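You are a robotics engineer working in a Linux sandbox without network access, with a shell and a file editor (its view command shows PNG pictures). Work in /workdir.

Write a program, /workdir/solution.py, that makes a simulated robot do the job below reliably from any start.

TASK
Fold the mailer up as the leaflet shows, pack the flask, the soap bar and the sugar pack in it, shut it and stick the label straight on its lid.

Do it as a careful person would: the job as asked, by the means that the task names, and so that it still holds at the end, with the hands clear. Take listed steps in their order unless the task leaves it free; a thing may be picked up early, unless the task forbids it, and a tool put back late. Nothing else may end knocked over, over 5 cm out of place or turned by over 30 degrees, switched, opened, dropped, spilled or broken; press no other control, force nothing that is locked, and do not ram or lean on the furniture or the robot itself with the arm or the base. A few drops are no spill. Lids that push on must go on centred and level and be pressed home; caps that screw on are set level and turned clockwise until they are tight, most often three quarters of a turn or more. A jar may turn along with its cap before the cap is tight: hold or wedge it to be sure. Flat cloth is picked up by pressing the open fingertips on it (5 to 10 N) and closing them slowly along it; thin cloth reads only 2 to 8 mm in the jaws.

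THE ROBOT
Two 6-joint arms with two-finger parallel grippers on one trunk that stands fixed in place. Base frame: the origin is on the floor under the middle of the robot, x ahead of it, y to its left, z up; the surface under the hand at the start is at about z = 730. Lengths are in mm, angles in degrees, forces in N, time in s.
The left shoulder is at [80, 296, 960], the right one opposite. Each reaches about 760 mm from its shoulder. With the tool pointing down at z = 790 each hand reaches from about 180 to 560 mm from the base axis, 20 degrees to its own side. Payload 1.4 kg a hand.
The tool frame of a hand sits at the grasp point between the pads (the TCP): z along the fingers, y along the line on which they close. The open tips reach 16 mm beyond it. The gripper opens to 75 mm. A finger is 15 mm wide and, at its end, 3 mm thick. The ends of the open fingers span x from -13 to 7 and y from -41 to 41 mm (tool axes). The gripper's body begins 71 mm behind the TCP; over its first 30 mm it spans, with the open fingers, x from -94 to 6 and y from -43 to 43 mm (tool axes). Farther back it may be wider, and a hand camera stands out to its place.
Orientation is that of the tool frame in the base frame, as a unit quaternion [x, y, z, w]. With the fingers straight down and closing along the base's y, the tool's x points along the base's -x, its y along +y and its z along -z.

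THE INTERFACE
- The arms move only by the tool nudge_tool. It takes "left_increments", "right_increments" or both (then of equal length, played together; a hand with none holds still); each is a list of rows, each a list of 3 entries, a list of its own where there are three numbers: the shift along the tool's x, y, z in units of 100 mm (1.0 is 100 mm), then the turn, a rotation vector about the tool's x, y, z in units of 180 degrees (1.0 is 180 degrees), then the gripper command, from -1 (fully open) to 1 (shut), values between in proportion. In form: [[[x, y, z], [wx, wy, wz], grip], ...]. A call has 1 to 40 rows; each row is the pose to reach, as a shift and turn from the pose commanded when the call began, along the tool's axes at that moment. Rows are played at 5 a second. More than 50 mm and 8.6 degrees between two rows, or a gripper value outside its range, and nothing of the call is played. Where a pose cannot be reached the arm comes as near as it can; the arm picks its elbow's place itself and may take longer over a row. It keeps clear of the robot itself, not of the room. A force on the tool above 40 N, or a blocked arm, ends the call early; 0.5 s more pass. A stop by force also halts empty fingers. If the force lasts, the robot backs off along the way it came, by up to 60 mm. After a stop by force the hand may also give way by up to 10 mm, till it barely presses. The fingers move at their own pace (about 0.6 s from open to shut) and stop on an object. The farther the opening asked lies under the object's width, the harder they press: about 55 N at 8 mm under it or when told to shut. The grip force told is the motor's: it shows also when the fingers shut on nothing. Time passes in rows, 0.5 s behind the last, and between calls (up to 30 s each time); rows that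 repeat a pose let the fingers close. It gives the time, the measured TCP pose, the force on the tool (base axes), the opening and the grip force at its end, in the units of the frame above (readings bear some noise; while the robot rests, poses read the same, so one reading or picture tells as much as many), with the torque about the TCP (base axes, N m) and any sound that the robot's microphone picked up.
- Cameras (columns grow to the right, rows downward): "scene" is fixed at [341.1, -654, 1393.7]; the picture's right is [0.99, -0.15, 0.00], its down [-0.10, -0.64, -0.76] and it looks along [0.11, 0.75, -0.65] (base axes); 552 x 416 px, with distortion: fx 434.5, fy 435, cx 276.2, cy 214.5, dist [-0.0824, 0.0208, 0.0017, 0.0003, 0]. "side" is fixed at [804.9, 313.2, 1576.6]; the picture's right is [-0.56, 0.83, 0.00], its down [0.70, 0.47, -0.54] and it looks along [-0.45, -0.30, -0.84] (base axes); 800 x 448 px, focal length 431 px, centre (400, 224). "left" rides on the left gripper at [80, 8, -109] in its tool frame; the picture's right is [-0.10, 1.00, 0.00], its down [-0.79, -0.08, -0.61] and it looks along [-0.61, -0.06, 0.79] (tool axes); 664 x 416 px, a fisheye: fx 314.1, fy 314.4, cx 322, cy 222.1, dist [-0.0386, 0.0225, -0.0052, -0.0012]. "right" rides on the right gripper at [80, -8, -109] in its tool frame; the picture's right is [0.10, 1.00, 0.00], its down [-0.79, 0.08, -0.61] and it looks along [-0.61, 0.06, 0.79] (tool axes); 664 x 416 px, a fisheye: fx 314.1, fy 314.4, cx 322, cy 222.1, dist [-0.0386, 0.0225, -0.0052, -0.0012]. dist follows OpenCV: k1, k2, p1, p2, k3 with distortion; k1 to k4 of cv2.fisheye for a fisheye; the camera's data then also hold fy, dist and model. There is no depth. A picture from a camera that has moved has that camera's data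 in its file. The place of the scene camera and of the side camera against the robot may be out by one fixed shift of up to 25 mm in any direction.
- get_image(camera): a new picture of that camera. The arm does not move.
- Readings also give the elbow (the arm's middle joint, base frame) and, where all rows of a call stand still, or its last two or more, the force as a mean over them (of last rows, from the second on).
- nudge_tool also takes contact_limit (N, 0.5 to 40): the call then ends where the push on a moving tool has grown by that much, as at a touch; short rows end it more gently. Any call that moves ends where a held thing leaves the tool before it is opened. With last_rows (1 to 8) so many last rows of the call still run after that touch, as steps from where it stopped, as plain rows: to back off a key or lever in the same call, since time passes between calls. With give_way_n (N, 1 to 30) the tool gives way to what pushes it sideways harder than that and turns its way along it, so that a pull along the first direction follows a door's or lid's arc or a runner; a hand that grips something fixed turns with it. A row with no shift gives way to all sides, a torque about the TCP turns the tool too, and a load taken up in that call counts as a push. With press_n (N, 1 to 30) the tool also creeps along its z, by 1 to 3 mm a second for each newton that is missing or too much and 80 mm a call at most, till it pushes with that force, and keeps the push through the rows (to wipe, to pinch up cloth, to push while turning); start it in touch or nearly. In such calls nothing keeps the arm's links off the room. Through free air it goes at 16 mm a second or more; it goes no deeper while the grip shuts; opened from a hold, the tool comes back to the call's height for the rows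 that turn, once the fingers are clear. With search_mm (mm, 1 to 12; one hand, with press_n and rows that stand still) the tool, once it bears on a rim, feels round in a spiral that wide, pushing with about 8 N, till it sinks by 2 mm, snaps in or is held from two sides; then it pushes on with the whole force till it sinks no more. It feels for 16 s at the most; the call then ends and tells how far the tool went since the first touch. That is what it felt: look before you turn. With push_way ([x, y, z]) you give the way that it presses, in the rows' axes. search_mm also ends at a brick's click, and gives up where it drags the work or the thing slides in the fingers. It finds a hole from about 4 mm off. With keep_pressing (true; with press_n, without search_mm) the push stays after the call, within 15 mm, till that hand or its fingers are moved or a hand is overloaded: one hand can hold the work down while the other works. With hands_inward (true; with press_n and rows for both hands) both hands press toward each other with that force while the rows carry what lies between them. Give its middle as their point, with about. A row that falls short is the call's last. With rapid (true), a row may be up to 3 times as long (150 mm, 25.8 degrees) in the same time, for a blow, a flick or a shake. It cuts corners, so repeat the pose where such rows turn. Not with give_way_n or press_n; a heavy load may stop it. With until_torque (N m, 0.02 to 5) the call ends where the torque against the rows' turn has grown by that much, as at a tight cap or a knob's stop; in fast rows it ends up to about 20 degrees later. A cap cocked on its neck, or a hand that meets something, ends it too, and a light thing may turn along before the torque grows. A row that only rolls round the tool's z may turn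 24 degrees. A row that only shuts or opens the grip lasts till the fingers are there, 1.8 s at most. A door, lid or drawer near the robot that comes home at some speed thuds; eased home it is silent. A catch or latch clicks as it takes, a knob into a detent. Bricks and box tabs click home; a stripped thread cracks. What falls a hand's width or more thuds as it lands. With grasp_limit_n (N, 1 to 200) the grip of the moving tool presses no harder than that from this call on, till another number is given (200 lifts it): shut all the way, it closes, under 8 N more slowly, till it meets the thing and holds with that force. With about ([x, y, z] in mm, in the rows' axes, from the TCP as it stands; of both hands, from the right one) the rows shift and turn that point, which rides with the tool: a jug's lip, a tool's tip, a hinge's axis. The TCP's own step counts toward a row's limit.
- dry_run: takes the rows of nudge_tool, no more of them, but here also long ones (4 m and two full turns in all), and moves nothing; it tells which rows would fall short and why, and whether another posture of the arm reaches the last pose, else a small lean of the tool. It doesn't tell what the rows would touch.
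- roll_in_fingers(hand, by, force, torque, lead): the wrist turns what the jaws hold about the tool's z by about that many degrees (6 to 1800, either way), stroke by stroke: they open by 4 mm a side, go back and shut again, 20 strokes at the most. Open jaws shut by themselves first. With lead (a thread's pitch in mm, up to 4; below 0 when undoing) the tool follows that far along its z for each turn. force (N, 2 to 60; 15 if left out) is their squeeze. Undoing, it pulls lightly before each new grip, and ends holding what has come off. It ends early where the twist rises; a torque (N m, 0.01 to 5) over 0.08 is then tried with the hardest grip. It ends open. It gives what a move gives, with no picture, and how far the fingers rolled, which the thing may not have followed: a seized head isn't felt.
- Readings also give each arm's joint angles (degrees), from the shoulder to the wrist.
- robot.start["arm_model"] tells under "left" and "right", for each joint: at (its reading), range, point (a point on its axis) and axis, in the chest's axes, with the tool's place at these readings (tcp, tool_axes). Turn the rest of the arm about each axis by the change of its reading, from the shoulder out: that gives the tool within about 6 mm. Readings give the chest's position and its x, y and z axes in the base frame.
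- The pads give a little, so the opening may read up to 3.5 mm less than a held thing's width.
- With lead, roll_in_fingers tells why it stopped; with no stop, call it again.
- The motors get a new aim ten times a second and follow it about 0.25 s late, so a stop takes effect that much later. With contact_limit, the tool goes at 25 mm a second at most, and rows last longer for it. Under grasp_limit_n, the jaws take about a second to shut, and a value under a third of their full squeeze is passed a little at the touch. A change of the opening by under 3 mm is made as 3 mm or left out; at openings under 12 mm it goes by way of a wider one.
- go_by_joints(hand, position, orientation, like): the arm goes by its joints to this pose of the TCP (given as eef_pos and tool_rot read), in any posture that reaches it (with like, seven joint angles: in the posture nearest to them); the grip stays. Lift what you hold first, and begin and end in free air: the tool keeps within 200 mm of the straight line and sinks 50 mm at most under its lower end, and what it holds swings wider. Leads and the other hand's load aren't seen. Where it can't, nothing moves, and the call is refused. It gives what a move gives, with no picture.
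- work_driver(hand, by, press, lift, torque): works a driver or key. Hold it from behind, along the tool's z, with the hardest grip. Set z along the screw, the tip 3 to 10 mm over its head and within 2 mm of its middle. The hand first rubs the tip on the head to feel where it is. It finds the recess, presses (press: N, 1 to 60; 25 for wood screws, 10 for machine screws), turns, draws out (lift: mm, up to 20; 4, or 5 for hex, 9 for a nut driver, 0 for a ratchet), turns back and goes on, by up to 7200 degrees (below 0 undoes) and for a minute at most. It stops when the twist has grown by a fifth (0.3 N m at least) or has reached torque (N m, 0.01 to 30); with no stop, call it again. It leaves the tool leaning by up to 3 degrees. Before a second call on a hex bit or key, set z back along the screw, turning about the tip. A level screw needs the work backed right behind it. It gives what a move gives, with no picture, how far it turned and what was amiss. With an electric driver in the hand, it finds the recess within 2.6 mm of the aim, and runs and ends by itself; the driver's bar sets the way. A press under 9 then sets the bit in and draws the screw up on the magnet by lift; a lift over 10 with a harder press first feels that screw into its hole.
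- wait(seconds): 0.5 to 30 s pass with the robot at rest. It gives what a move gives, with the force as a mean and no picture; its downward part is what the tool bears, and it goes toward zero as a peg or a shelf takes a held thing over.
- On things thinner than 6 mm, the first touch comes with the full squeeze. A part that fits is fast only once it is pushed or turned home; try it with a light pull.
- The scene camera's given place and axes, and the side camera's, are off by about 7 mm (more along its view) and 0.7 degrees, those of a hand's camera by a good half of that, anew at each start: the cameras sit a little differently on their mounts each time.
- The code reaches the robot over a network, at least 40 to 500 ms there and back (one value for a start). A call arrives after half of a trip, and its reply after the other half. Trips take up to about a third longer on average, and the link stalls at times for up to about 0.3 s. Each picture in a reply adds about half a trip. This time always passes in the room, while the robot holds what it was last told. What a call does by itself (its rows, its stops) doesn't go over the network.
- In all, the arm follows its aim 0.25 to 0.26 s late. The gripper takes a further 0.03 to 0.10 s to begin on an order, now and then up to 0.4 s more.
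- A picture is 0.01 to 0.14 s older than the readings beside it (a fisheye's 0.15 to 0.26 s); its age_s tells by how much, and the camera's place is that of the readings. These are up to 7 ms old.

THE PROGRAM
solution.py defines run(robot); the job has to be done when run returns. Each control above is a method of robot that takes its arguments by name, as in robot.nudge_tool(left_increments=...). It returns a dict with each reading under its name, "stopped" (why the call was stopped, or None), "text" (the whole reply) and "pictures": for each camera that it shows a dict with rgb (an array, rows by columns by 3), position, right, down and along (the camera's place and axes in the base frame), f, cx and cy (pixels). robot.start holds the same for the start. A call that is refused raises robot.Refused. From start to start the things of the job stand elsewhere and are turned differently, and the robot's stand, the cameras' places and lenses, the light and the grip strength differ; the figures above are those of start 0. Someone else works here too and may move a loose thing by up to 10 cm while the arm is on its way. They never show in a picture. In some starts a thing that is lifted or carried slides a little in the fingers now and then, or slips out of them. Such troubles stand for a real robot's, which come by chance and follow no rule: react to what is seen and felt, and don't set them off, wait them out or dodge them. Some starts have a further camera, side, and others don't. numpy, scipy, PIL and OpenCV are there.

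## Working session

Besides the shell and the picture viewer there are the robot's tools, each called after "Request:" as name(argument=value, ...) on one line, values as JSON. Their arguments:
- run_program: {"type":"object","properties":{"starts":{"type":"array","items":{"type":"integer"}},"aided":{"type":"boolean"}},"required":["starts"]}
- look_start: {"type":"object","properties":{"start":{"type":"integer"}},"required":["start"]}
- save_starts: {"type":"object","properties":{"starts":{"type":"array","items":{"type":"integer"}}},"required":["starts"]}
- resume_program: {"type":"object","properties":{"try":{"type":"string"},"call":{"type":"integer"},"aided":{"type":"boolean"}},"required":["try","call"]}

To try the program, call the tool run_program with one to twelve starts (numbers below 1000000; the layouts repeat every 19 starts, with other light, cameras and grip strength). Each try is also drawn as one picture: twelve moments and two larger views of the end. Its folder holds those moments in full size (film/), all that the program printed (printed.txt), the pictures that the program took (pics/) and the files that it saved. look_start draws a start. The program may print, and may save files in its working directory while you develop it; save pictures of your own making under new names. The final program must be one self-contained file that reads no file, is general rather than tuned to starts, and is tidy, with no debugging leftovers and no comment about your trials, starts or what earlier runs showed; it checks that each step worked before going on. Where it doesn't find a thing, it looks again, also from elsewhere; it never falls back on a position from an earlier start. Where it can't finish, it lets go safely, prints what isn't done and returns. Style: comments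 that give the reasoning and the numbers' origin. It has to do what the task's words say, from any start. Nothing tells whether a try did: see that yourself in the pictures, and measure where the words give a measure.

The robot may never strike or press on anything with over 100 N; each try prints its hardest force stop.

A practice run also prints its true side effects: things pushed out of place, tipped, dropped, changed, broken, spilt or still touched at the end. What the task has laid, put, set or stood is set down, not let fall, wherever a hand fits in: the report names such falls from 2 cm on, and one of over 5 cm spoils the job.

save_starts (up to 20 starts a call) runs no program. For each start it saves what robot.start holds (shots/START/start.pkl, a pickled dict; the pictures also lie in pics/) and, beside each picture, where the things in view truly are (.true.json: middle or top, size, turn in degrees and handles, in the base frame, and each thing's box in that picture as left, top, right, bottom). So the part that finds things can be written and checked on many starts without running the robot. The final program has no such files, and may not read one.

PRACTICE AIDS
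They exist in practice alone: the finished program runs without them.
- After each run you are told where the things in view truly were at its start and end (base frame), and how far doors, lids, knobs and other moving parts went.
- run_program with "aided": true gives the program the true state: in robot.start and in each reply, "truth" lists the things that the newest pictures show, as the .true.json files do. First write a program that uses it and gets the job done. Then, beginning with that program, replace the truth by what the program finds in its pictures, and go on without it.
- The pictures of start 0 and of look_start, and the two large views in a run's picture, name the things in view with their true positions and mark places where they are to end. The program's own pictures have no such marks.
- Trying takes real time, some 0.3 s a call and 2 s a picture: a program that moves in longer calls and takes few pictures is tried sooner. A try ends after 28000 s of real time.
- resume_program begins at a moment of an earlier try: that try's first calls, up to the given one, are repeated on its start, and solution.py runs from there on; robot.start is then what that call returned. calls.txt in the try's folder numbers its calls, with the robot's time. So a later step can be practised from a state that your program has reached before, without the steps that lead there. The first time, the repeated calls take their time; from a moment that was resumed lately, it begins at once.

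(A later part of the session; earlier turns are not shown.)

```bash
cd /workdir && cat src/pack.py
```

```text
# ---------------------------------------------------------------- goods and label

def nearer(T):
    """The hand on the side of this pose."""
    return HANDS[int(T[1, 3] < 0)]


def near(A, B, length, angle):
    return bool(np.all(np.less(gap(A, B), (length, angle))))


class Packer(Folder):
    """The steps that find and move things."""
    margin = 22         # mm between the card and the items on the table
    aside = 430         # mm to either side within which the table is sure to bear an item
    held = None         # the thing that is being carried, the hand and its grip
    lifted = None       # the item that was picked up last

    # Poses of the left hand (the right one's mirror them) from which it looks over the table: x, y, height, pitch.
    # The second set is for what the first has not shown.
    OVERVIEWS = (((290, 330, 215, -12), (430, 300, 220, 5)), ((330, 180, 240, 0), (340, 450, 230, -5), (480, 400, 200, 15)))

    def survey(self, names):
        """Find these things, wherever they are on the table."""
        x, y = self.tracker.M[:2, 3]
        pictures = [self.picture('scene')]
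        for views in self.OVERVIEWS:
            for hand, s in zip(HANDS, (1, -1)):
                for ahead, aside, height, pitch in views:
                    T = pose([ahead, s * aside + y / 2, TABLE + height], upright(180, pitch))
                    if self.rate(hand, [(T, 75)], cards=[self.card()]) > 0:
                        self.travel(hand, T, 75)
                        pictures.append(self.picture(hand))
                self.park(hand)
            found = {name: find_anywhere(pictures, name, [(x + 130, y + 330), (x + 130, y - 330)]) for name in names}
            self.things.update({name: Block(T, BOUNDS[name]) for name, (score, T) in found.items() if score > 0.6})
            names = [name for name, (score, _) in found.items() if score <= 0.6]
            if not names:
                return
        raise Failure(f'the {names[0]} is not to be seen')

    def find_leaflet(self):
        """The leaflet stands close behind the blank and leans back by 35 degrees. If neither hand sees it there, it is not in the way."""
        guess = pose(self.tracker.M[:3, 3] + [370, 0, 0], rot('z', -90))
        for hand in (nearer(guess), other(nearer(guess))):
            picture = self.peer(hand, guess[:3, 3], slants=(50, 58))
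            score, T = match(picture, LEAFLET_FOOT, guess, 160, 3, np.arange(-30, 30.1, 2))
            self.park(hand)
            if score > 0.3:
                self.things['leaflet'] = Block(T @ pose(R=rot('x', 55)), ((-250, 0, -150), (250, 325, 0)))
                return

    def peer(self, hand, point, height=210, slants=(10, 30, 45)):
        """A picture of this point from so far above."""
        def place(slant, bearing):
            eye = point + height * (UP + np.tan(np.radians(slant)) * rot('z', bearing)[:, 0])
            # Pitched so, the camera sees the point between the fingertips and the picture's edge.
            return pose(eye, upright(bearing, slant - 20)) @ pose([-80, 0, 109])

        def rating(*option):
            T = place(*option)
            return min(self.rate(hand, [(T, 75)]), self.spare(self.posture(hand, T, 75), card=card) / 15)

        card = self.card()
        option = self.choose([(slant, bearing) for slant in slants for bearing in (180, 140, 220, 100, 260)], rating, 'a view')
        self.park(other(hand))
        self.travel(hand, place(*option), None if self.held and self.held[1] == hand else 75)
        return self.picture(hand)

    def locate(self, name):
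        """Have a close look at a thing, which may have been moved by 100 mm. Glare can hide it from one view,
        so each look is from elsewhere; after two in vain the whole table is searched."""
        for k, slants in enumerate(((10, 30, 45), (35, 45), (20, 30, 45), (45, 35), (0, 20, 40))):
            thing = self.things[name]
            picture = self.peer(nearer(thing.T), thing.T[:3, 3], slants=slants)
            score, T = find(picture, LOOKS[name], thing.T, 130)
            if score > (0.35 if near(T, thing.T, 12, 8) else 0.55):
                moved, thing.T = gap(thing.T, T)[0], square_up(picture, T) if name == 'label' else T
                if moved < 30:
                    return
            elif k % 2:
                self.survey([name])
        raise Failure(f'the {name} cannot be made out')

    def verify(self, hand, name):
        """Make sure that a thing is still there, now that the hand has come to it."""
        thing = self.things[name]
        score, T = match(self.picture(hand), LOOKS[name], thing.T, 30, 2, np.arange(-16, 16.1, 4))
        self.check(score > 0.25 and near(T, thing.T, 14, 10), f'the {name} is no longer where it was')

    # ------------------------------------------------------------ sliding

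    def slide(self, name, goal):
        """Press two fingertips on an item and draw it to the goal. They hold twice as well as the table (friction 0.7 against 0.35)."""
        def place(bearing, pitch, t):
            return between(T, goal, t) @ pose([-3, 0, 0], upright(bearing, pitch)) @ pose([-5 * np.sign(pitch), 0, -16])

        def rating(hand, *touch):
            keys = [(place(*touch, t), opening, TIP) for t in (0, 1)] + [(pose(50 * UP) @ place(*touch, t), opening) for t in (0, 1)]
            return self.rate(hand, keys, cards=[card] * 4, but=[name])

        T, card, opening, force = self.things[name].T, self.card(), 24, 6
        hand, *touch = self.choose([(hand, bearing, pitch) for pitch in (0, 25, 45, -20) for hand in (nearer(T), other(nearer(T)))
                                    for bearing in range(-90, 270, 45)], rating, f'the {name}')
        self.park(other(hand))
        self.travel(hand, pose(50 * UP) @ place(*touch, 0), opening)
        self.verify(hand, name)
        self.creep(hand, place(*touch, 0), 36 * UP)
        self.go(hand, place(*touch, 0), push=-force * UP)
        way = unit(place(*touch, 1)[:3, 3] - place(*touch, 0)[:3, 3])
        self.go(hand, *[place(*touch, t) for t in (0.25, 0.5, 0.75, 1)], speed=8, push=force * (0.3 * way - UP))
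        self.go(hand, place(*touch, 1))
        self.go(hand, pose(50 * UP) @ place(*touch, 1))

    def sweep(self, site):
        """The mailer's poses on its way to the site: straight, or round a corner if the feeder is in the way."""
        M = self.tracker.M
        shift = site[:3, 3] - M[:3, 3]
        ways = [[between(A, B, t) for A, B in ((M, corner), (corner, site)) for t in (0.5, 1)]
                for corner in (between(M, site, 0.5), pose(shift * [0, 1, 0]) @ M, pose(shift) @ M, pose(-shift) @ site)]
        return self.best(ways, lambda *way: min(map(self.clearance, way[:-1])) / 4)[0]

    def shift(self, site):
        """Draw the mailer to the site by a panel that stands."""
        self.clear_way(self.sweep(site))
        if not near(self.tracker.M, site, 7, 2.5):
            move = site @ inv(self.tracker.M)
            hand = self.hold_front(HANDS, (30, 65), move) if self.tracker.angles['front'] > 66 else self.hold_ear(move)
            self.go(hand, *[M @ inv(self.tracker.M) @ self.here(hand) for M in self.sweep(site)], speed=8)
            self.tracker.put(site)
            self.let_go(hand)
            self.look(hand, 'scene', moved=8)

    def work_area(self, sites):
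        """The card's points as the mailer passes these poses. While its sides are open, the hands need the whole flat blank's room."""
        angles = self.tracker.angles if self.tracker.angles['left outer'] > 80 else {}
        return np.vstack([card_points(M, angles) for M in sites])

    def clear_way(self, sites):
        """Slide aside the items that lie where the mailer is to go."""
        self.clear(self.work_area(sites), ITEMS)

    def clear(self, area, names):
        for name in 3 * names:
            if name in self.things and self.things[name].distance(area).min() < self.margin:
                self.locate(name)
                if self.things[name].distance(area).min() < self.margin:
                    self.set_aside(name, area, names)

    def set_aside(self, name, area, movable, suits=lambda goal: 1):
        """Slide an item, by the shortest free way, to a place that lies off this area and suits.
        Where there is none, the other movable items make room first."""
        thing, card, tree = self.things[name], self.card(), cKDTree(area)
        movable = tuple(one for one in movable if one != name)

        def room(T, but):
            points = apply(T, thing.skin())
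            return min(card.query(points, distance_upper_bound=60)[0].min(),
                       *[one.distance(points).min() for key, one in self.things.items() if key not in (name, *but)])

        def rating(goal, but=()):
            score = (tree.query(apply(goal, thing.skin()), distance_upper_bound=90)[0].min() - self.margin - 6) / 15
            if score > 0:
                score = min(score, (room(goal, but) - 12) / 8)
            if score < 0 or min(room(T, but) for T in way(goal)) < min(room(thing.T, but) - 2, 8):
                return -1
            return min(score, suits(goal))

        def way(goal):
            return [between(thing.T, goal, t) for t in np.linspace(0.1, 1, 10)]

        x, y = thing.T[:2, 3]
        goals = [pose(thing.T[:3, 3] + length * rot('z', heading)[:, 0], rot('z', turn) @ thing.T[:3, :3])
                 for length in range(30, 260, 25) for turn in (0, 35, -35, 70, -70) for heading in range(0, 360, 20)]
        goals = [(T,) for T in goals if min(x - 5, 290) < T[0, 3] < 570 and 130 < T[1, 3] * np.sign(y) < self.aside]      # within reach
        (goal,), score = self.best(goals, rating)
        if score < 0:
            goal, = self.choose(goals, lambda T: rating(T, movable), f'a free place for the {name}')
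            self.clear(np.vstack([area] + [apply(T, thing.skin()) for T in way(goal)[2:]]), movable)
        self.slide(name, goal)
        thing.T = goal
        self.locate(name)

    # ------------------------------------------------------------ packing

    # Where each item goes in the box (X, Y), and how far it leans as it is set down: the fingers
    # thicken by 20 degrees towards the hand and would else meet the side walls.
    BERTHS = {'soap bar': (57, 10, -15), 'sugar pack': (-57, 10, 15), 'flask': (0, 5, 0)}
    # From which end the hand comes, and how far it is pitched to keep its body off the standing lid.
    GRIPS = ((1, 33), (-1, 33), (1, 40), (-1, 40))

    @staticmethod
    def grip(way, pitch):
        """The hand's pose in an item's frame, with the jaws across its width."""
        return pose([0, 0, -9], upright(90 + 90 * way, pitch)) @ pose([0, 0, -11])

    def berth(self, name, way, pitch):
        (X, Y, lean), (_, half, height) = self.BERTHS[name], np.abs(BOUNDS[name][0])
        item = pose([X, Y, CARD + abs(sin(lean)) * half], rot('y', lean) @ rot('z', 90 * way)) @ pose(height * UP)
        return self.tracker.M @ item @ self.grip(way, pitch)

    def rate_grip(self, name, T, card, *grip):
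        T = T @ self.grip(*grip)
        return min(self.rate(nearer(T), [(T, 70), (pose(60 * UP) @ T, 70)], cards=[card] * 2, but=[name]),
                   card.query(apply(T, both(ROUGH_FINGER, 70)), distance_upper_bound=30)[0].min() / 10 - 1)

    def rate_berth(self, hand, name, *grip):
        return self.rate(hand, [(self.berth(name, *grip), 50)], but=ITEMS)

    def take(self, name):
        """Pick an item up, after sliding it to a better place if need be."""
        def ease(T):
            return max(self.rate_grip(name, T, card, *grip) for grip in self.GRIPS) - 0.15

        card = self.card()
        self.locate(name)
        for _ in range(3):
            if ease(self.things[name].T) < 0:
                self.set_aside(name, self.work_area([self.tracker.M]), ITEMS, ease)
        thing = self.things[name]
        hand = nearer(thing.T)
        grip = self.choose(self.GRIPS, lambda *grip: min(self.rate_grip(name, thing.T, card, *grip), self.rate_berth(hand, name, *grip)),
                           f'the {name}')
        arm, T = self.arms[hand], thing.T @ self.grip(*grip)
        self.travel(hand, pose(60 * UP) @ T, 70)
        self.verify(hand, name)
        self.creep(hand, T, 40 * UP)
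        self.go(hand, T, opening=0, grasp_limit_n=10, hold=8)       # gentle enough for a light carton
        self.check(abs(arm.width - 2 * thing.high[1]) < 5, f'the {name} is not properly in the jaws')
        arm.load, self.held, self.lifted = apply(inv(self.grip(*grip)), thing.skin()), (name, hand, grip), name
        self.go(hand, pose(50 * UP) @ T, speed=10)

    def unload(self):
        self.held = None
        for arm in self.arms.values():
            arm.load = np.zeros((0, 3))

    def put_back(self):
        """Set the item that is being carried down where it was taken, unless it has slipped out."""
        name, hand, grip = self.held
        if self.arms[hand].width > 35 and self.arms[hand].squeeze > 3:
            T = self.things[name].T @ self.grip(*grip)
            self.travel(hand, pose(50 * UP) @ T)
            self.go(hand, T, speed=8)
            self.unload()
            self.let_go(hand, 70)
        self.unload()

    def lies_in_box(self, hand, name):
        middle = self.tracker.M @ pose([0, 0, CARD - BOUNDS[name][0][2]])
        for slants in ((15, 25, 35), (30, 40)):
            score, T = find(self.peer(hand, middle[:3, 3], 240, slants), LOOKS[name], middle, 90, CARD_COLOUR)
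            if score > 0.4 and np.all(np.abs(apply(inv(middle), T[:3, 3])[:2]) < (82, 42)):
                return True
        return False

    def pack(self, name):
        """Put an item into the box. One that has slipped out of the jaws may have landed there."""
        hand = nearer(self.things[name].T)
        if self.lifted != name or not self.lies_in_box(hand, name):
            self.take(name)
            self.set_in(*self.held)
            self.check(self.lies_in_box(hand, name), f'the {name} does not lie in the box')
        del self.things[name]

    def set_in(self, name, hand, grip):
        arm, X = self.arms[hand], self.BERTHS[name][0]

        def above(Y, share=1.0):
            return share * self.tracker.M[:3, :3] @ [-X / 3, Y, 85]

        self.approach(hand, lambda: pose(above(-5)) @ self.berth(name, *grip))
        T = self.berth(name, *grip)
        self.creep(hand, T, above(-5, 0.6))
        self.check(arm.width > 35, f'the {name} has slipped out of the jaws')
        self.unload()
        self.go(hand, T, push=-2 * UP)
        T = pose(6 * self.tracker.M[:3, 1]) @ T
        self.go(hand, T, speed=3)
        self.go(hand, T, opening=arm.width + 7, hold=4)
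        self.go(hand, pose(above(-25)) @ T, speed=12)
        self.look(hand, moved=4)

    # ------------------------------------------------------------ the label

    LABEL_SPOT = np.array([12, 1, 64.0])        # the leaflet has it a little right of the lid's middle
    # The camera's side, and the hand's lean to the front and pitch. The more it leans, the less the label is bent.
    LABEL_GRIPS = [(bearing, lean, pitch) for lean, pitch in ((50, 0), (42, 0), (50, -20), (35, 0), (42, -20), (50, -40), (35, -20),
                                                              (42, -40), (36, -42), (30, -44)) for bearing in (0, 180)]

    @staticmethod
    def label_grip(bearing, lean, pitch):
        """The hand's pose in the label's frame, with the tips on the strip that stands out from the feeder."""
        return pose([0, -12, 0], rot('x', lean) @ upright(bearing, pitch)) @ pose(-TIP)

    def laying_pose(self, grip, Y, Z, opening=0, lean=45):
        """The lower fingertip this far from where it holds the laid label."""
        bearing, most, pitch = grip
        return self.at(self.LABEL_SPOT + [0, Y - 12, Z], rot('x', min(lean, most)) @ upright(bearing, pitch),
                       [0, cos(bearing) * opening / 2, 16])

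    def pinning_pose(self, grip, opening):
        """The hand leaning back a little, so that the upper fingertip stands on the laid label."""
        return self.laying_pose(grip, 22 - opening * cos(8), opening * sin(8) + 5 * abs(sin(grip[2])), opening, -8)

    def choose_label_grip(self):
        L, card = self.things['label'].T, self.card()

        def rating(*grip):
            T = L @ self.label_grip(*grip)
            keys = [(T, 20), (pose(-18 * L[:3, 1]) @ T, 20), (self.laying_pose(grip, 7, 70), 0), (self.laying_pose(grip, 0, 3, 22), 22),
                    (self.pinning_pose(grip, 22), 22), (self.pinning_pose(grip, 56), 56)]
            return self.rate(nearer(L), keys, cards=[card] * 6, but=['label'])

        return self.choose(self.LABEL_GRIPS, rating, 'the label')

    def take_label(self):
        """Pinch the label's free edge and peel it off the feeder."""
        self.locate('label')
        L, grip = self.things['label'].T, self.choose_label_grip()
        hand, T, back = nearer(L), L @ self.label_grip(*grip), -18 * L[:3, 1]
        self.travel(hand, pose(back + 40 * UP) @ T, 20)
        self.verify(hand, 'label')
        self.creep(hand, pose(back) @ T, 30 * UP)
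        self.go(hand, T, speed=5)
        self.go(hand, T, opening=[0], speed=5, grasp_limit_n=200, hold=4)
        self.go(hand, pose(back + 35 * UP) @ T, speed=4)
        self.held = 'label', hand, grip
        self.go(hand, pose(95 * UP) @ T)

    def lay_label(self, hand, grip):
        """Let the far edge touch first and lower the label on to the lid. It sticks to the lower finger,
        so the upper one pins it down while the jaws open."""
        self.approach(hand, lambda: self.laying_pose(grip, 7, 70))
        self.creep(hand, self.laying_pose(grip, 7, 22), 30 * UP)
        self.go(hand, self.laying_pose(grip, 2, 12), self.laying_pose(grip, 0, 3), speed=4)
        self.unload()
        self.go(hand, self.laying_pose(grip, 0, 3, 22), opening=[22], speed=4, hold=4)
        self.go(hand, self.laying_pose(grip, 0, 4, 22, 20), self.pinning_pose(grip, 22), speed=6)
        for opening in (22, 56):
            self.go(hand, self.pinning_pose(grip, opening), opening=[opening], push=-7 * UP, speed=4, hold=4)
        self.go(hand, self.here(hand))
        self.go(hand, self.laying_pose(grip, -34, 30, 56, 15), speed=8)

    def find_label(self, hand):
        """The label's pose on the lid."""
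        for slants in ((10, 30, 45), (35, 45)):
            picture = self.peer(hand, apply(self.tracker.M, self.LABEL_SPOT), 190, slants)
            self.look(hand)
            score, T = find(picture, LOOKS['label'][1:], self.tracker.M @ pose(self.LABEL_SPOT), 60, CARD_COLOUR)
            if score > 0.5:
                return square_up(picture, T)
        raise Failure('the label is not to be seen on the lid')

    def press_label(self, L):
        """Press the label down all over, a fingertip's width at a time. Rubbing would drag the box along."""
        spots = [(X * way, Y) for Y, way in ((0, 1), (-16, -1), (16, 1)) for X in (0, 17, 34, -17, -34)]

        def place(bearing, pitch, spot):
            return L @ pose([*spot, 0], upright(bearing, pitch)) @ pose([-5 * np.sign(pitch), 0, -16])

        def rating(hand, *touch):
            corners = [place(*touch, (X, Y)) for X in (-34, 34) for Y in (-16, 16)]
            return self.rate(hand, [(T, 0, TIP) for T in corners] + [(pose(30 * UP) @ T, 0) for T in corners])

        hand, *touch = self.choose([(hand, bearing, pitch) for pitch in (0, 20, 40) for hand in (nearer(L), other(nearer(L)))
                                    for bearing in (-90, 0, 180, 90)], rating, 'the laid label')
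        self.park(other(hand))
        self.travel(hand, pose(30 * UP) @ place(*touch, spots[0]), 0)
        for spot in spots:
            T = place(*touch, spot)
            self.go(hand, pose(15 * UP) @ T, T, speed=8)
            self.go(hand, T, push=-7 * UP)
            self.go(hand, T, pose(15 * UP) @ T, speed=5)
```

```bash
cd /workdir && cat src/job.py && cat exp/lab.py exp/common.py
```

```text
# ---------------------------------------------------------------- the job

def descend(cost, starts):
    """Go downhill on a grid from the best of the starts; returns the cost and the point that is reached.
    cost(point, limit) need not count beyond the limit."""
    best, least, tried = None, np.inf, set()

    def improves(point):
        nonlocal best, least
        value = least if point in tried else cost(point, least)
        tried.add(point)
        if value >= least:
            return False
        best, least = point, value
        return True

    for start in starts:
        improves(start)
    ways = sorted(np.array(list(np.ndindex(3, 3, 3))) - 1, key=np.linalg.norm)
    for size in (4, 2, 1):
        # Steps along one axis come first; slanting ones only where much is still amiss.
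        while any(improves(tuple(best + size * way)) for way in ways if np.abs(way).sum() == 1 or least > 0.7):
            pass
    return least, best


class Job(Packer):
    """The stages of the job. Each first brings the mailer to a site, then does what is still to do, and checks it."""

    def lacks(self, crease, least):
        return self.tracker.angles[crease] < least

    def require(self, crease, least):
        self.check(not self.lacks(crease, least), f'the {crease} panel stands at {self.tracker.angles[crease]:.0f} degrees, not {least} or more')

    def find_things(self):
        self.survey(list(LOOKS))
        self.aside = max(self.aside, *[abs(self.things[name].T[1, 3]) + 70 for name in ITEMS])
        self.find_leaflet()
        self.locate('label')

    def raise_panel(self, site, name, least, peak):
        if self.lacks(name, least):
            self.shift(site)
            self.fold_flat(name, least, peak)

    def raise_first_ear(self):
        """Till an ear stands there is no hold to move the blank by, so the one comes first that lies better."""
        def ease(name):
            return self.best(self.prise_options(name), lambda *option: self.rate_prise(name, 178, card, *option))[1]

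        self.clear_way([self.tracker.M])
        card = self.card()
        self.fold_flat(max([side + ' back ear' for side in HANDS], key=ease), 90, 178)

    def straighten_front(self, site):
        self.shift(site)
        self.set_front()
        self.require('front', 76)

    def crease_end(self, site, side):
        self.shift(site)
        holder = self.hold_front([other(side)], [72])
        for _ in range(2):
            if self.lacks(side + ' front ear', 85):
                self.fold_front_ear(side)
        self.require(side + ' front ear', 80)
        if self.lacks(side + ' outer', 15):
            self.raise_side(side)
        self.require(side + ' outer', 15)
        for _ in range(2):
            if self.lacks(side + ' top', 30):
                self.break_top(side)
        self.require(side + ' top', 30)
        self.let_go(holder)

    def fold_body(self, site):
        """Raise the back wall, which does not stand by itself, and roll the left side over the ears."""
        if self.lacks('left outer', 75):
            self.clear_way([site])
            # While the lid lies flat, the leaflet may keep the blank short of its site.
            self.shift(max((pose([-back, 0, 0]) @ site for back in range(0, 100, 5)), key=lambda M: min(self.clearance(M), 8)))
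            self.park('left')
            self.raise_back('left', site)
        if self.clicks < 2:
            self.hold_back_ear('right')
            self.close_side('left', 2)
            self.let_go('right', 30, 40, 50)
            self.look('right', moved=4, changed={'right outer': 18, 'right inner': 25}, spread=5)

    def fold_right_side(self, site):
        if self.clicks < 4:
            self.shift(site)
            self.hold_side('left')
            self.close_side('right', 4)
            self.let_go('left', 30)
        for hand in HANDS:
            self.park(hand)
        self.look('scene', moved=3, changed={'lid': 0}, spread=2)

    def load(self, site, name):
        if name in self.things:
            self.shift(site)
            self.pack(name)

    def fold_flaps(self, site):
        self.shift(site)
        if self.lacks('tuck', 55) or self.lacks('right wing', 88):
            self.hold_lid('left')
            if self.lacks('tuck', 35):
                self.turn_tuck('right')
            if self.lacks('tuck', 55):
                self.fold_tuck('right')
            if self.lacks('right wing', 88):
                self.fold_wing('right')
            self.let_go('left', 35, 85)
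        self.require('tuck', 55)
        self.require('right wing', 88)

    def fold_left_wing(self, site):
        if self.lacks('left wing', 88):
            self.shift(site)
            self.hold_front(['right'], [45, 60])
            self.go('right', self.here('right'), push=-6 * UP)
            self.fold_wing('left')
            self.let_go('right')
        self.require('left wing', 88)

    def close(self, site):
        if self.lacks('lid', 85):
            self.shift(site)
            self.park('right')
            self.shut('left')
        self.require('lid', 85)
        self.choose_label_grip()        # the shut box cannot be shifted, so its site has to suit the label too

    def put_label_on(self):
        if not self.held:
            self.take_label()
        _, hand, grip = self.held
        self.lay_label(hand, grip)
        self.find_label(hand)

    def stick_label(self):
        hand = nearer(self.tracker.M)
        self.press_label(self.find_label(hand))
        askew = wrap(2 * yaw(inv(self.find_label(hand)) @ self.tracker.M)) / 2      # its two ends look much alike
        self.check(abs(askew) < 10, f'the label lies {askew:.0f} degrees askew')

    # ------------------------------------------------------------ choosing the site

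    def best_site(self, stage, *args):
        """The mailer's pose at which a stage has room, found by rehearsing it. Moving it or an item costs a little too."""
        def site(step):
            return pose(M[:3, 3] + [10 * step[0], 10 * step[1], 0], rot('z', yaw(M) + 3 * step[2]))

        def cost(step, limit):
            area = self.work_area([site(step)])
            items = sum(np.clip(1 - self.things[name].distance(area).min() / 35, 0, 0.3) for name in ITEMS if name in self.things)
            rehearsal = Rehearsal(self, limit)
            rehearsal.want = 0.4 * items + 0.1 * any(step) + 0.012 * np.linalg.norm(step) + (site(step)[1, 3] / 250) ** 4
            with contextlib.suppress(Outdone):
                getattr(rehearsal, stage)(site(step), *args)
            return rehearsal.want

        def seeds(turn):
            return [tuple(np.rint([(x - M[0, 3]) / 10, (y - M[1, 3]) / 10, wrap(turn - yaw(M)) / 3]).astype(int))
                    for x in (360, 330, 300) for y in (0, M[1, 3], 90, -90)]

        # The arms work best square to the mailer, with its middle about 360 mm ahead. On a crowded table the search begins anew.
        M, found = self.tracker.M, []
        for starts in (seeds(-90) + [(0, 0, 0)], seeds(-90), seeds(-62), seeds(-118)):
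            found.append(descend(cost, starts))
            if min(found)[0] < 2:
                break
        return site(min(found)[1])

    # ------------------------------------------------------------ from stage to stage

    def withdraw(self):
        """Set down a carried item, let go of the card and take both hands away."""
        for hand, arm in self.arms.items():
            if arm.adrift:
                self.anchor(hand)
            if len(arm.load):
                self.put_back()
            if self.spare(self.posture(hand), card=self.card()) < 0:
                with contextlib.suppress(Failure):
                    self.let_go(hand, min(arm.width + 28, 75), 80)
        for hand in HANDS:
            self.park(hand)

    def review(self):
        """After a mishap, look at the mailer from both sides. Till a side is locked, the back wall sinks when it is let go."""
        sunk = {'back': 38, **side_angles('left', SPRUNG)} if self.clicks < 2 and not self.lacks('back', 45) else None
        for hand, otherwise in zip(HANDS, (sunk, None)):
            self.peer(hand, self.tracker.M[:3, 3], 300, (30, 45))
            self.look(hand, 'scene', moved=15, changed=self.tracker.loose, spread=5, otherwise=otherwise)

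    def perform(self, stage, *args):
        if stage in AT_A_SITE:
            args = self.best_site(stage, *args), *args
        getattr(self, stage)(*args)

    def attempt(self, what, stage, *args):
        """Do a stage; after a failure get clear, look again and take it up anew. Tells whether it is done."""
        for again in range(4):
            self.margin = Job.margin + 10 * again
            try:
                if again:
                    self.withdraw()
                    if self.things:
                        self.review()
                self.perform(stage, *args)
                return True
            except (Failure, self.robot.Refused) as trouble:
                print(f'Trouble with {what}: {trouble}')
        return False


class Outdone(Exception):
    """A better site is known than the one that is being rehearsed."""


class Rehearsal(Job):
    """Goes through a stage on the model alone, and adds up how short of room its steps are."""

    def __init__(self, job, limit):
        self.arms, self.tracker, self.clicks = copy.deepcopy((job.arms, job.tracker, job.clicks))
        self.things = {name: thing for name, thing in job.things.items() if name not in ITEMS}
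        self.hands = {name: nearer(thing.T) for name, thing in job.things.items()}
        self.want, self.limit = 0, limit

    def note(self, score):
        self.want += max(0.55 - score, 0) ** 2 + 6 * max(-0.1 - score, 0)
        if self.want > self.limit:
            raise Outdone

    def choose(self, options, rating, what, least=None):
        option, score = self.best(options, rating)
        self.note(score)
        return option

    def go(self, hand, *path, opening=None, push=None, point=TIP, **_):
        arm = self.arms[hand]
        arm.goal = arm.q = arm.solve(path[-1], 0)
        arm.told = arm.goal if push is None else arm.goal + arm.give(arm.goal, push, point)
        if opening is not None:
            arm.opening = arm.width = np.ravel(opening)[-1]
        self.note(0.45 + min(self.spare(self.posture(hand), touching=True) / 15, arm.leeway(arm.goal) / 10))

    def travel(self, hand, T, opening=None):
        self.go(hand, T, opening=opening)

    def creep(self, hand, T, back):
        self.go(hand, T)

    def look(self, *names, changed=None, **_):
        self.tracker.loosen(0, changed or {})

    def check(self, condition, trouble):
        pass

    def dwell(self):
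        pass

    def clear_way(self, sites):
        pass

    def sweep(self, site):
        return [site]

    def shift(self, site):
        self.note(self.clearance(site) / 6 - 0.8)
        super().shift(site)
        self.tracker.put(site)

    def press_tabs(self, side, forces, clicks):
        self.go(side, self.here(side), push=-14 * UP)

    def draw_down(self, side, Y):
        pass

    def press_home(self, side, X, clicks):
        super().press_home(side, X, clicks)
        self.clicks = clicks

    def fold_flat(self, name, least, peak):
        for rest in (0, least - 12):
            self.look(changed={name: rest})
            self.prise(name, peak)

    def load(self, site, name):
        self.shift(site)
        self.choose(self.GRIPS, lambda *grip: self.rate_berth(self.hands[name], name, *grip), name)


STAGES = (('finding the mailer', 'find_mailer'),
          ('finding the goods and the label', 'find_things'),
          ('creasing a back ear', 'raise_first_ear'),
          *[(f'creasing the {side} back ear', 'raise_panel', side + ' back ear', 90, 178) for side in HANDS],
          *[(f'creasing the {side} inner wall', 'raise_panel', side + ' inner', 60, 118) for side in HANDS],
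          ('raising the front wall', 'raise_panel', 'front', 70, 150),
          ('setting the front wall upright', 'straighten_front'),
          *[(f'creasing the {side} end', 'crease_end', side) for side in HANDS],
          ('raising the back wall and rolling the left side', 'fold_body'),
          ('rolling the right side', 'fold_right_side'),
          *[(f'packing the {name}', 'load', name) for name in ITEMS],
          ('folding the tuck flap and the right wing', 'fold_flaps'),
          ('folding the left wing', 'fold_left_wing'),
          ('shutting the lid', 'close'),
          ('laying the label on the lid', 'put_label_on'),
          ('pressing the label down', 'stick_label'))
AT_A_SITE = ('raise_panel', 'straighten_front', 'crease_end', 'fold_body', 'fold_right_side', 'load', 'fold_flaps', 'fold_left_wing', 'close')


def run(robot):
    job, stages = Job(robot), list(STAGES)
    while stages and job.attempt(*stages[0]):
        del stages[0]
    try:
        job.withdraw()
    except (Failure, robot.Refused) as trouble:
        print(f'The hands may not be clear: {trouble}')
    print('Not done: ' + '; '.join(what for what, *_ in stages) if stages else 'Done.')
RESCUE = False
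CAP = 900
def experiment(d):
    Packer.LABEL_SPOT = np.array([12, 1, 3.0])
    if int(d.start['left_eef_pos'][0] * 10) % 3: Packer.LABEL_GRIPS.sort(key=lambda g: -g[0])
    b = whole(d, 1)
    for st in STAGES[-2:]:
        try: b.perform(st[1])
        except Failure as e: d.say('FAIL', e); break
        finally:
            t, m = d.truth['label'], d.truth['mailer']
            d.say('LABEL', (rot('z', -m['yaw']) @ np.subtract(t['centre'], m['centre'])).round(), round(wrap(t['yaw'] - m['yaw'])), t['tilt'])
    b.withdraw()

TRUE = {'mailer front wall': 'front', 'mailer back wall': 'back', 'mailer lid': 'lid', 'mailer tuck flap': 'tuck'}
for _s in HANDS: TRUE.update({f'mailer {_s} {a}': f'{_s} {c}' for a, c in (('inner wall', 'inner'), ('outer wall', 'outer'), ('wall top', 'top'), ('front ear', 'front ear'), ('back ear', 'back ear'), ('lid wing', 'wing'))})
MOCK = globals().get('MOCK', False)
def now(d): return {TRUE[k]: v['now'] for k, v in d.truth.items() if k in TRUE}
def where(b, h, point=TIP): return apply(inv(b.tracker.M) @ b.arms[h].true_pose(), point).round(1)
def tips(b, h): w = b.arms[h].width / 2; return f"{where(b, h, [0, -w, 16])}{where(b, h, [0, w, 16])} f{b.arms[h].squeeze}"
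def aided_look(b, *names, moved=0, changed=None, spread=8, otherwise=None):
    d = b.robot; tr = b.tracker; ps = [b.picture(name) for name in names]
    tr.loosen(moved, changed or {}, spread)
    for k in range(len(names)): d.log[-1 - k][3].update(P=tr.P.astype(np.float64), x0=tr.x.copy(), changed=changed, moved=moved, spread=spread, otherwise=otherwise, true=now(d), fresh=list(d.fresh), names=names)
    if not MOCK and d.helped:
        for k, v in now(d).items(): tr.expect(tr.block['mailer'][6 + CREASES.index(k)], v, 0.3)
    n = [tr.update(ps, changed or (), otherwise)]
    wrong = ' '.join(f"{short(k)}{tr.angles[k]:.0f}/{v:.0f}" for k, v in now(d).items() if abs(tr.angles[k] - v) > 5)
    m = d.truth.get('mailer'); off = np.r_[tr.M[:2, 3] - m['centre'][:2], wrap(yaw(tr.M) - m['yaw'])] if m else np.zeros(3)
    jump = np.abs(off - getattr(d, 'off', 0)).max() > 3 if 'off' in d.__dict__ else True
    if not MOCK and (changed or d.verbose or not all(n) or jump or wrong != d.__dict__.get('wrong')):
        d.say('look', ''.join(x[0] for x in names), *n, f'off{off.round()}' if jump else '', *[f'{short(k)}~{v:.0f}' for k, v in list((changed or {}).items())[:4]], f'WRONG {wrong}' if wrong and wrong != d.__dict__.get('wrong') else '', d.angles())
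    if not MOCK and d.rescue:
        seen = {t['name'] for l in d.log[-len(names):] for t in l[2].get('truth') or []} | set(d.fresh)
        for k in seen & set(TRUE):
            v = d.truth[k]['now']
            if abs(tr.angles[TRUE[k]] - v) > 14: d.say('RESCUE', short(TRUE[k])); tr.expect(tr.block['mailer'][6 + CREASES.index(TRUE[k])], v, 2)
    d.wrong = wrong
    if jump: d.off = off
    return sum(n)
def short(k): return ''.join(w[0] for w in k.split()) if ' ' in k else k[:2]
def aid(helped=False):
    Dev.helped = helped; Dev.rescue = globals().get('RESCUE', False)
    find0 = find
    def found(picture, looks, T, reach, ground=WOOD):
        s, T = find0(picture, looks, T, reach, ground); d = Dev.it
        n = [k for k, v in LOOKS.items() if v[-1] == looks[-1]][0]; t = d.truth.get(n)
        if t and not MOCK: d.say('find', n[:4], f'{s:.2f}', np.r_[T[:2, 3] - t['centre'][:2] - d.off[:2], wrap(yaw(T) - t['yaw'])].round())
        return s, T
    globals()['find'] = found
    Bot.glance = aided_look
    choose, go = Folder.choose, Bot.go
    def chosen(b, options, rating, what, *a):
        o = choose(b, options, rating, what, *a); s = f"{what[4:]} {' '.join(str(x) if np.isscalar(x) else str(np.round(x[:2, -1] if np.ndim(x) == 2 else x, 1)) for x in o)}"
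        if what != 'a view' and s != b.robot.__dict__.get('chosen'): b.robot.say(s, round(rating(*o), 1))
        b.robot.chosen = s; return o
    site0 = Job.best_site
    def sited(b, *a):
        S = site0(b, *a); r = Rehearsal(b, np.inf); getattr(r, a[0])(S, *a[1:]); b.robot.say('site', *S[:2, 3].round().astype(int), round(yaw(S)), f'c{r.want:.1f}'); return S
    Job.best_site = sited
    def went(b, h, *a, **k):
        go(b, h, *a, **k); d = b.robot
        if d.verbose: d.say(h[0], tips(b, h), d.angles())
    Folder.choose, Bot.go = chosen, went
def whole(d, last=99, first=None):
    """the job from its start or from a saved state on"""
    aid(); b = d.bot = d.restore() if STATE else Job(d)
    globals()['print'] = d.say
    for k in range(getattr(b, 'stage', 0) if first is None else first, min(len(STAGES), last + 1)):
        t = time.process_time(); b.stage = k
        if not b.attempt(*STAGES[k]): d.say('GIVEN UP', k); break
        b.stage = k + 1; open(f'mark_{k}.pkl', 'wb').write(d.state())
        d.say('DONE', k, STAGES[k][1], f'{time.process_time() - t:.0f}s', *([f"{n[:4]}{np.r_[x.T[:2, 3] - (d.truth[n]['centre'][:2] + d.off[:2] if n in d.truth and n in LOOKS else 0), yaw(x.T) - (d.truth[n]['yaw'] if n in d.truth and n in LOOKS else 0)].round()}" for n, x in b.things.items()] if k == 1 and not MOCK else []))
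    else:
        if last > 50: b.withdraw()
    return b
```

```bash
cd /workdir && grep -n "BOUNDS\|LOOKS" -A4 src/find.py | head -60; cat /tmp/lp.py; ls runs 2>/dev/null | tail -3; ls | head -40
```

```text
35:LOOKS = {
36-    'flask': (((-46.5, 33, -22, 22), (195, 195, 175), 16), ((-37, 24, 0, 16.5), (105, 155, 110), 0), ((33, 46.5, -8, 8), (55, 135, 70), 16)),
37-    'soap bar': (((-37, 37, -23, 23), (215, 160, 180), 20), ((-37, 37, 0, 23), (205, 105, 140), 0)),
38-    'sugar pack': (((-35, 35, -24, 24), (205, 135, 45), 20), ((-35, 35, 0, 24), (170, 100, 60), 0)),
39-    'label': (((-60, 60, 2, 118), (62, 64, 72), 75), ((-42.5, 42.5, -23, 23), PAPER, 0), ((11, 36, -15, 3), (140, 140, 137), 0)),
--
42:BOUNDS = {'flask': ((-46.5, -22, -20), (46.5, 22, 0)), 'soap bar': ((-37, -23, -20), (37, 23, 0)),
43-          'sugar pack': ((-35, -24, -20), (35, 24, 0)), 'label': ((-60, -23, -75), (60, 118, 0))}
44-ITEMS = ('soap bar', 'sugar pack', 'flask')
45-LEAFLET_FOOT = (((-240, 240, -30, 0), WOOD, 0), ((-210, 210, 0, 30), PAPER, 0))
46-
--
118:    finds = [match(picture, LOOKS[name], pose([*middle, TABLE - BOUNDS[name][0][2]]), 290, 5, np.arange(0.0, 360, 12))
119-             for picture in pictures for middle in middles]
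120-    places = [T for _, T in sorted(finds, key=lambda found: -found[0])[:6]]
121:    seen = [sorted((match(picture, LOOKS[name], T, 15, 2, np.arange(-9, 9.1, 3)) for picture in pictures), key=lambda found: -found[0])
122-            for T in places]
123-    return max(seen, key=lambda views: views[0][0] + (views[1][0] + views[2][0]) / 2)[0]
import sys; sys.path.insert(0,'/workdir/tools')
from lib import *
ims=[]
for spec in sys.argv[1:]:
    run,n=spec.rsplit(':',1); n=int(n)
    L=sum([pickle.load(open(f,'rb')) for f in sorted(glob.glob(folder(run)+'/log?.pkl'))],[]); n0=int(open(folder(run)+'/solution.py').read().split('\nN0 = ')[-1].split('\n')[0])
    nm,kw,r,ex=L[n-n0]; assert nm=='get_image',(spec,[(i+n0) for i in range(n-n0-5,n-n0+6) if L[i][0]=='get_image'])
    im=cv2.imdecode(np.frombuffer(r['pictures'][kw['camera']]['rgb'],np.uint8),1)[::-1,::-1,::-1]
    im=np.ascontiguousarray(im[110:400,150:520]); cv2.putText(im,spec,(3,14),0,0.5,(255,255,0),1); ims.append(im)
save(sheet(ims,3))
086_start5
086_start8
086_start9
exp
old
pics
runs
shots
solution.py
src
start0
tools
v
```

```bash
cd /workdir && cat /tmp/lb.py | head -30; export OMP_NUM_THREADS=1; python3 /tmp/lb.py 86:15 2>&1 | head -20; python3 /tmp/lb.py 86:2 | head
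```

```text
import sys,re; sys.path.insert(0,'/workdir/tools')
from fast import *
def f(run):
    R=Run(run); out=[]; k=lines(run,'DONE 18')
    if not k: return
    for n,l in lines(run,r'\] label \d'):
        if n<=k[0][0]: continue
        s=f'{run:6s}{l} '; TT=R.TT[n-R.n0]; L0=TT['label']; R.ref(n)
        Lp=R.G@pose(L0['centre'],rot('z',L0['yaw']))
        s+=str(np.round(L0['centre']))+f" y{L0['yaw']:.0f} "+[x[1][x[1].index('labe')+4:] for x in lines(run,'find labe') if x[0]==n][-1]+'\n   '
        for i in range(n+1,n+11):
            if i not in R.S or R.S[i][3]!='nudge_tool' or R.hand(i)!='right': continue
            ang,ex,r,nm,kw=R.S[i]; a=R.b.arms['right']; set_state(R.b,ex); T=inv(Lp)@a.true_pose(np.array(r['right_joint angles'])[a.USED],0)
            t=R.TT[i-R.n0]['label']
            if i>n+4: s+=f" |{apply(T,TIP).round()} w{r['right_grip_width']} L{apply(inv(Lp)@R.G,t['centre']).round()}{t.get('tilt')}"
        out.append(s)
    return '\n'.join(out[:2])
each(f,sys.argv[1] if len(sys.argv)==2 else sys.argv[1:])
Traceback (most recent call last):
  File "/tmp/lb.py", line 18, in <module>
    each(f,sys.argv[1] if len(sys.argv)==2 else sys.argv[1:])
    ~~~~^^^^^^^^^^^^^^^^^^^^^^^^^^^^^^^^^^^^^^^^^^^^^^^^^^^^^
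  File "/workdir/tools/fast.py", line 23, in each
    for r in p.imap(f,runs(n) if not isinstance(n,list) else n):
                      ~~~~^^^
  File "/workdir/tools/fast.py", line 9, in runs
    def runs(n): return sorted([f"{n}:{d.split('start')[-1]}" for d in glob.glob(f'/workdir/runs/{int(n):03d}_start*')],key=lambda r:int(r.split(':')[1]))
                                                                                                  ~~~^^^
ValueError: invalid literal for int() with base 10: '86:15'Traceback (most recent call last):
  File "/tmp/lb.py", line 18, in <module>
    each(f,sys.argv[1] if len(sys.argv)==2 else sys.argv[1:])
    ~~~~^^^^^^^^^^^^^^^^^^^^^^^^^^^^^^^^^^^^^^^^^^^^^^^^^^^^^
  File "/workdir/tools/fast.py", line 23, in each
    for r in p.imap(f,runs(n) if not isinstance(n,list) else n):
                      ~~~~^^^
  File "/workdir/tools/fast.py", line 9, in runs
    def runs(n): return sorted([f"{n}:{d.split('start')[-1]}" for d in glob.glob(f'/workdir/runs/{int(n):03d}_start*')],key=lambda r:int(r.split(':')[1]))
                                                                                                  ~~~^^^
ValueError: invalid literal for int() with base 10: '86:2'
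```

```bash
cd /workdir && export OMP_NUM_THREADS=1; python3 /tmp/lb.py 86:15 86:2 2>&1 | cut -c1-200; cat tools/fast.py; python3 - <<'E'
import cv2,glob,json
import numpy as np
ims=[]
for n in (15,9,6,13):
    for cam in ('scene',):
        f=glob.glob(f'/workdir/shots/{n}/pics/*{cam}.png')[0]
        t=json.load(open(f.replace('.png','.true.json')))
        th=t['things'] if isinstance(t,dict) and 'things' in t else t
        b=[x for x in th if x['name']=='label'][0]
        box=[v for k,v in b.items() if 'box' in k][0]
        im=cv2.imread(f); cx,cy=int((box[0]+box[2])/2),int((box[1]+box[3])/2)
        im=cv2.copyMakeBorder(im,70,70,70,70,0)[cy+20:cy+130,cx+10:cx+150]
        ims.append(cv2.resize(im,None,fx=3,fy=3,interpolation=cv2.INTER_CUBIC))
cv2.imwrite('/workdir/v/a.png',np.vstack([np.hstack(ims[:2]),np.hstack(ims[2:])]))
E
```

```text
86:15 [920] label 180 30 -44 0.0 [ 243. -300.  805.] y-65  0.75 [-2.  1. -4.]
    |[ -4. -32.  -1.] w20.2 L[ 0.  0. -0.]0 |[ -3. -18.  -2.] w19.8 L[ 0.  0. -6.]0 |[ -4. -18.  -0.] w0.0 L[-1.  0. -3.]0 |[ -1. -29.  36.] w0.0 L[-1.  0. -0.]0 |[ -2. -10.  95.] w0.0 L[-1.  0. -0.]0
86:15 [959] label 180 36 -42 -0.1 [ 243. -299.  805.] y-65  0.77 [  0.  -0. -15.]
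    |[ -1. -28.  12.] w19.8 L[0. 0. 0.]0 |[ -4. -29.  -1.] w19.8 L[0. 0. 0.]0 |[ 4. -9. -1.] w19.8 L[0. 0. 0.]0 |[ 1. -8.  5.] w0.4 L[-0.  2.  6.]9 |[ -1. -26.  37.] w0.4 L[ -2. -17.  34.]15 |[ 1. -8.
86:2  [841] label 0 50 0 0.6 [ 368. -313.  805.] y-117  0.83 [ 1. -0.  0.]
    |[ -2. -29.   0.] w20.2 L[ 0. -0. -0.]0 |[ -0. -10.   2.] w20.2 L[ 0. -0. -0.]0 |[-1. -9.  4.] w0.0 L[-0.  1.  6.]3 |[ -3. -29.  37.] w0.0 L[ -2. -20.  29.]34 |[ -0. -10.  99.] w0.0 L[ 0. -2. 90.]
"""logs without decoding pictures; per-call records"""
import sys,re; sys.path.insert(0,'/workdir/tools')
import lib
from lib import *
from multiprocessing import Pool
@functools.lru_cache(2)
def rawlog(run): return sum([pickle.load(open(f,'rb')) for f in sorted(glob.glob(folder(run)+'/log?.pkl'))],[])
lib.log=rawlog
def runs(n): return sorted([f"{n}:{d.split('start')[-1]}" for d in glob.glob(f'/workdir/runs/{int(n):03d}_start*')],key=lambda r:int(r.split(':')[1]))
def lines(run,pat): return [(int(re.match(r'\[(\d+)',l)[1]),l.strip()) for l in open(folder(run)+'/log.txt') if re.match(r'\[\d',l) and re.search(pat,l)]
class Run:
    def __init__(s,run): s.name=run; s.S=states(run); s.TT=truths(run); s.b=up(bot_from(run,'end')); s.n0=min(s.S)
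    def ref(s,n):
        set_state(s.b,s.S[n][1]); s.G=s.b.tracker.M@inv(tpose(s.TT[n-s.n0]['mailer']))
    def hand(s,n): return 'left' if 'left_increments' in s.S[n][4] else 'right' if 'right_increments' in s.S[n][4] else None
    def pose(s,n,h):
        ang,ex,r,nm,kw=s.S[n]; a=s.b.arms[h]; set_state(s.b,ex); return inv(s.G@tpose(s.TT[n-s.n0]['mailer']))@a.true_pose(np.array(r[h+'_joint angles'])[a.USED],0)
    def tip(s,n,h,p=TIP): return apply(s.pose(n,h),p)
    def ang(s,n,*k): return [round(s.S[n][0].get(x,0)) for x in k]
    def width(s,n,h): return s.S[n][2][h+'_grip_width']
def each(f,n):
    with Pool(2) as p:
        for r in p.imap(f,runs(n) if not isinstance(n,list) else n):
            if r: print(r,flush=True)Traceback (most recent call last):
  File "<stdin>", line 10, in <module>
IndexError: list index out of range
```

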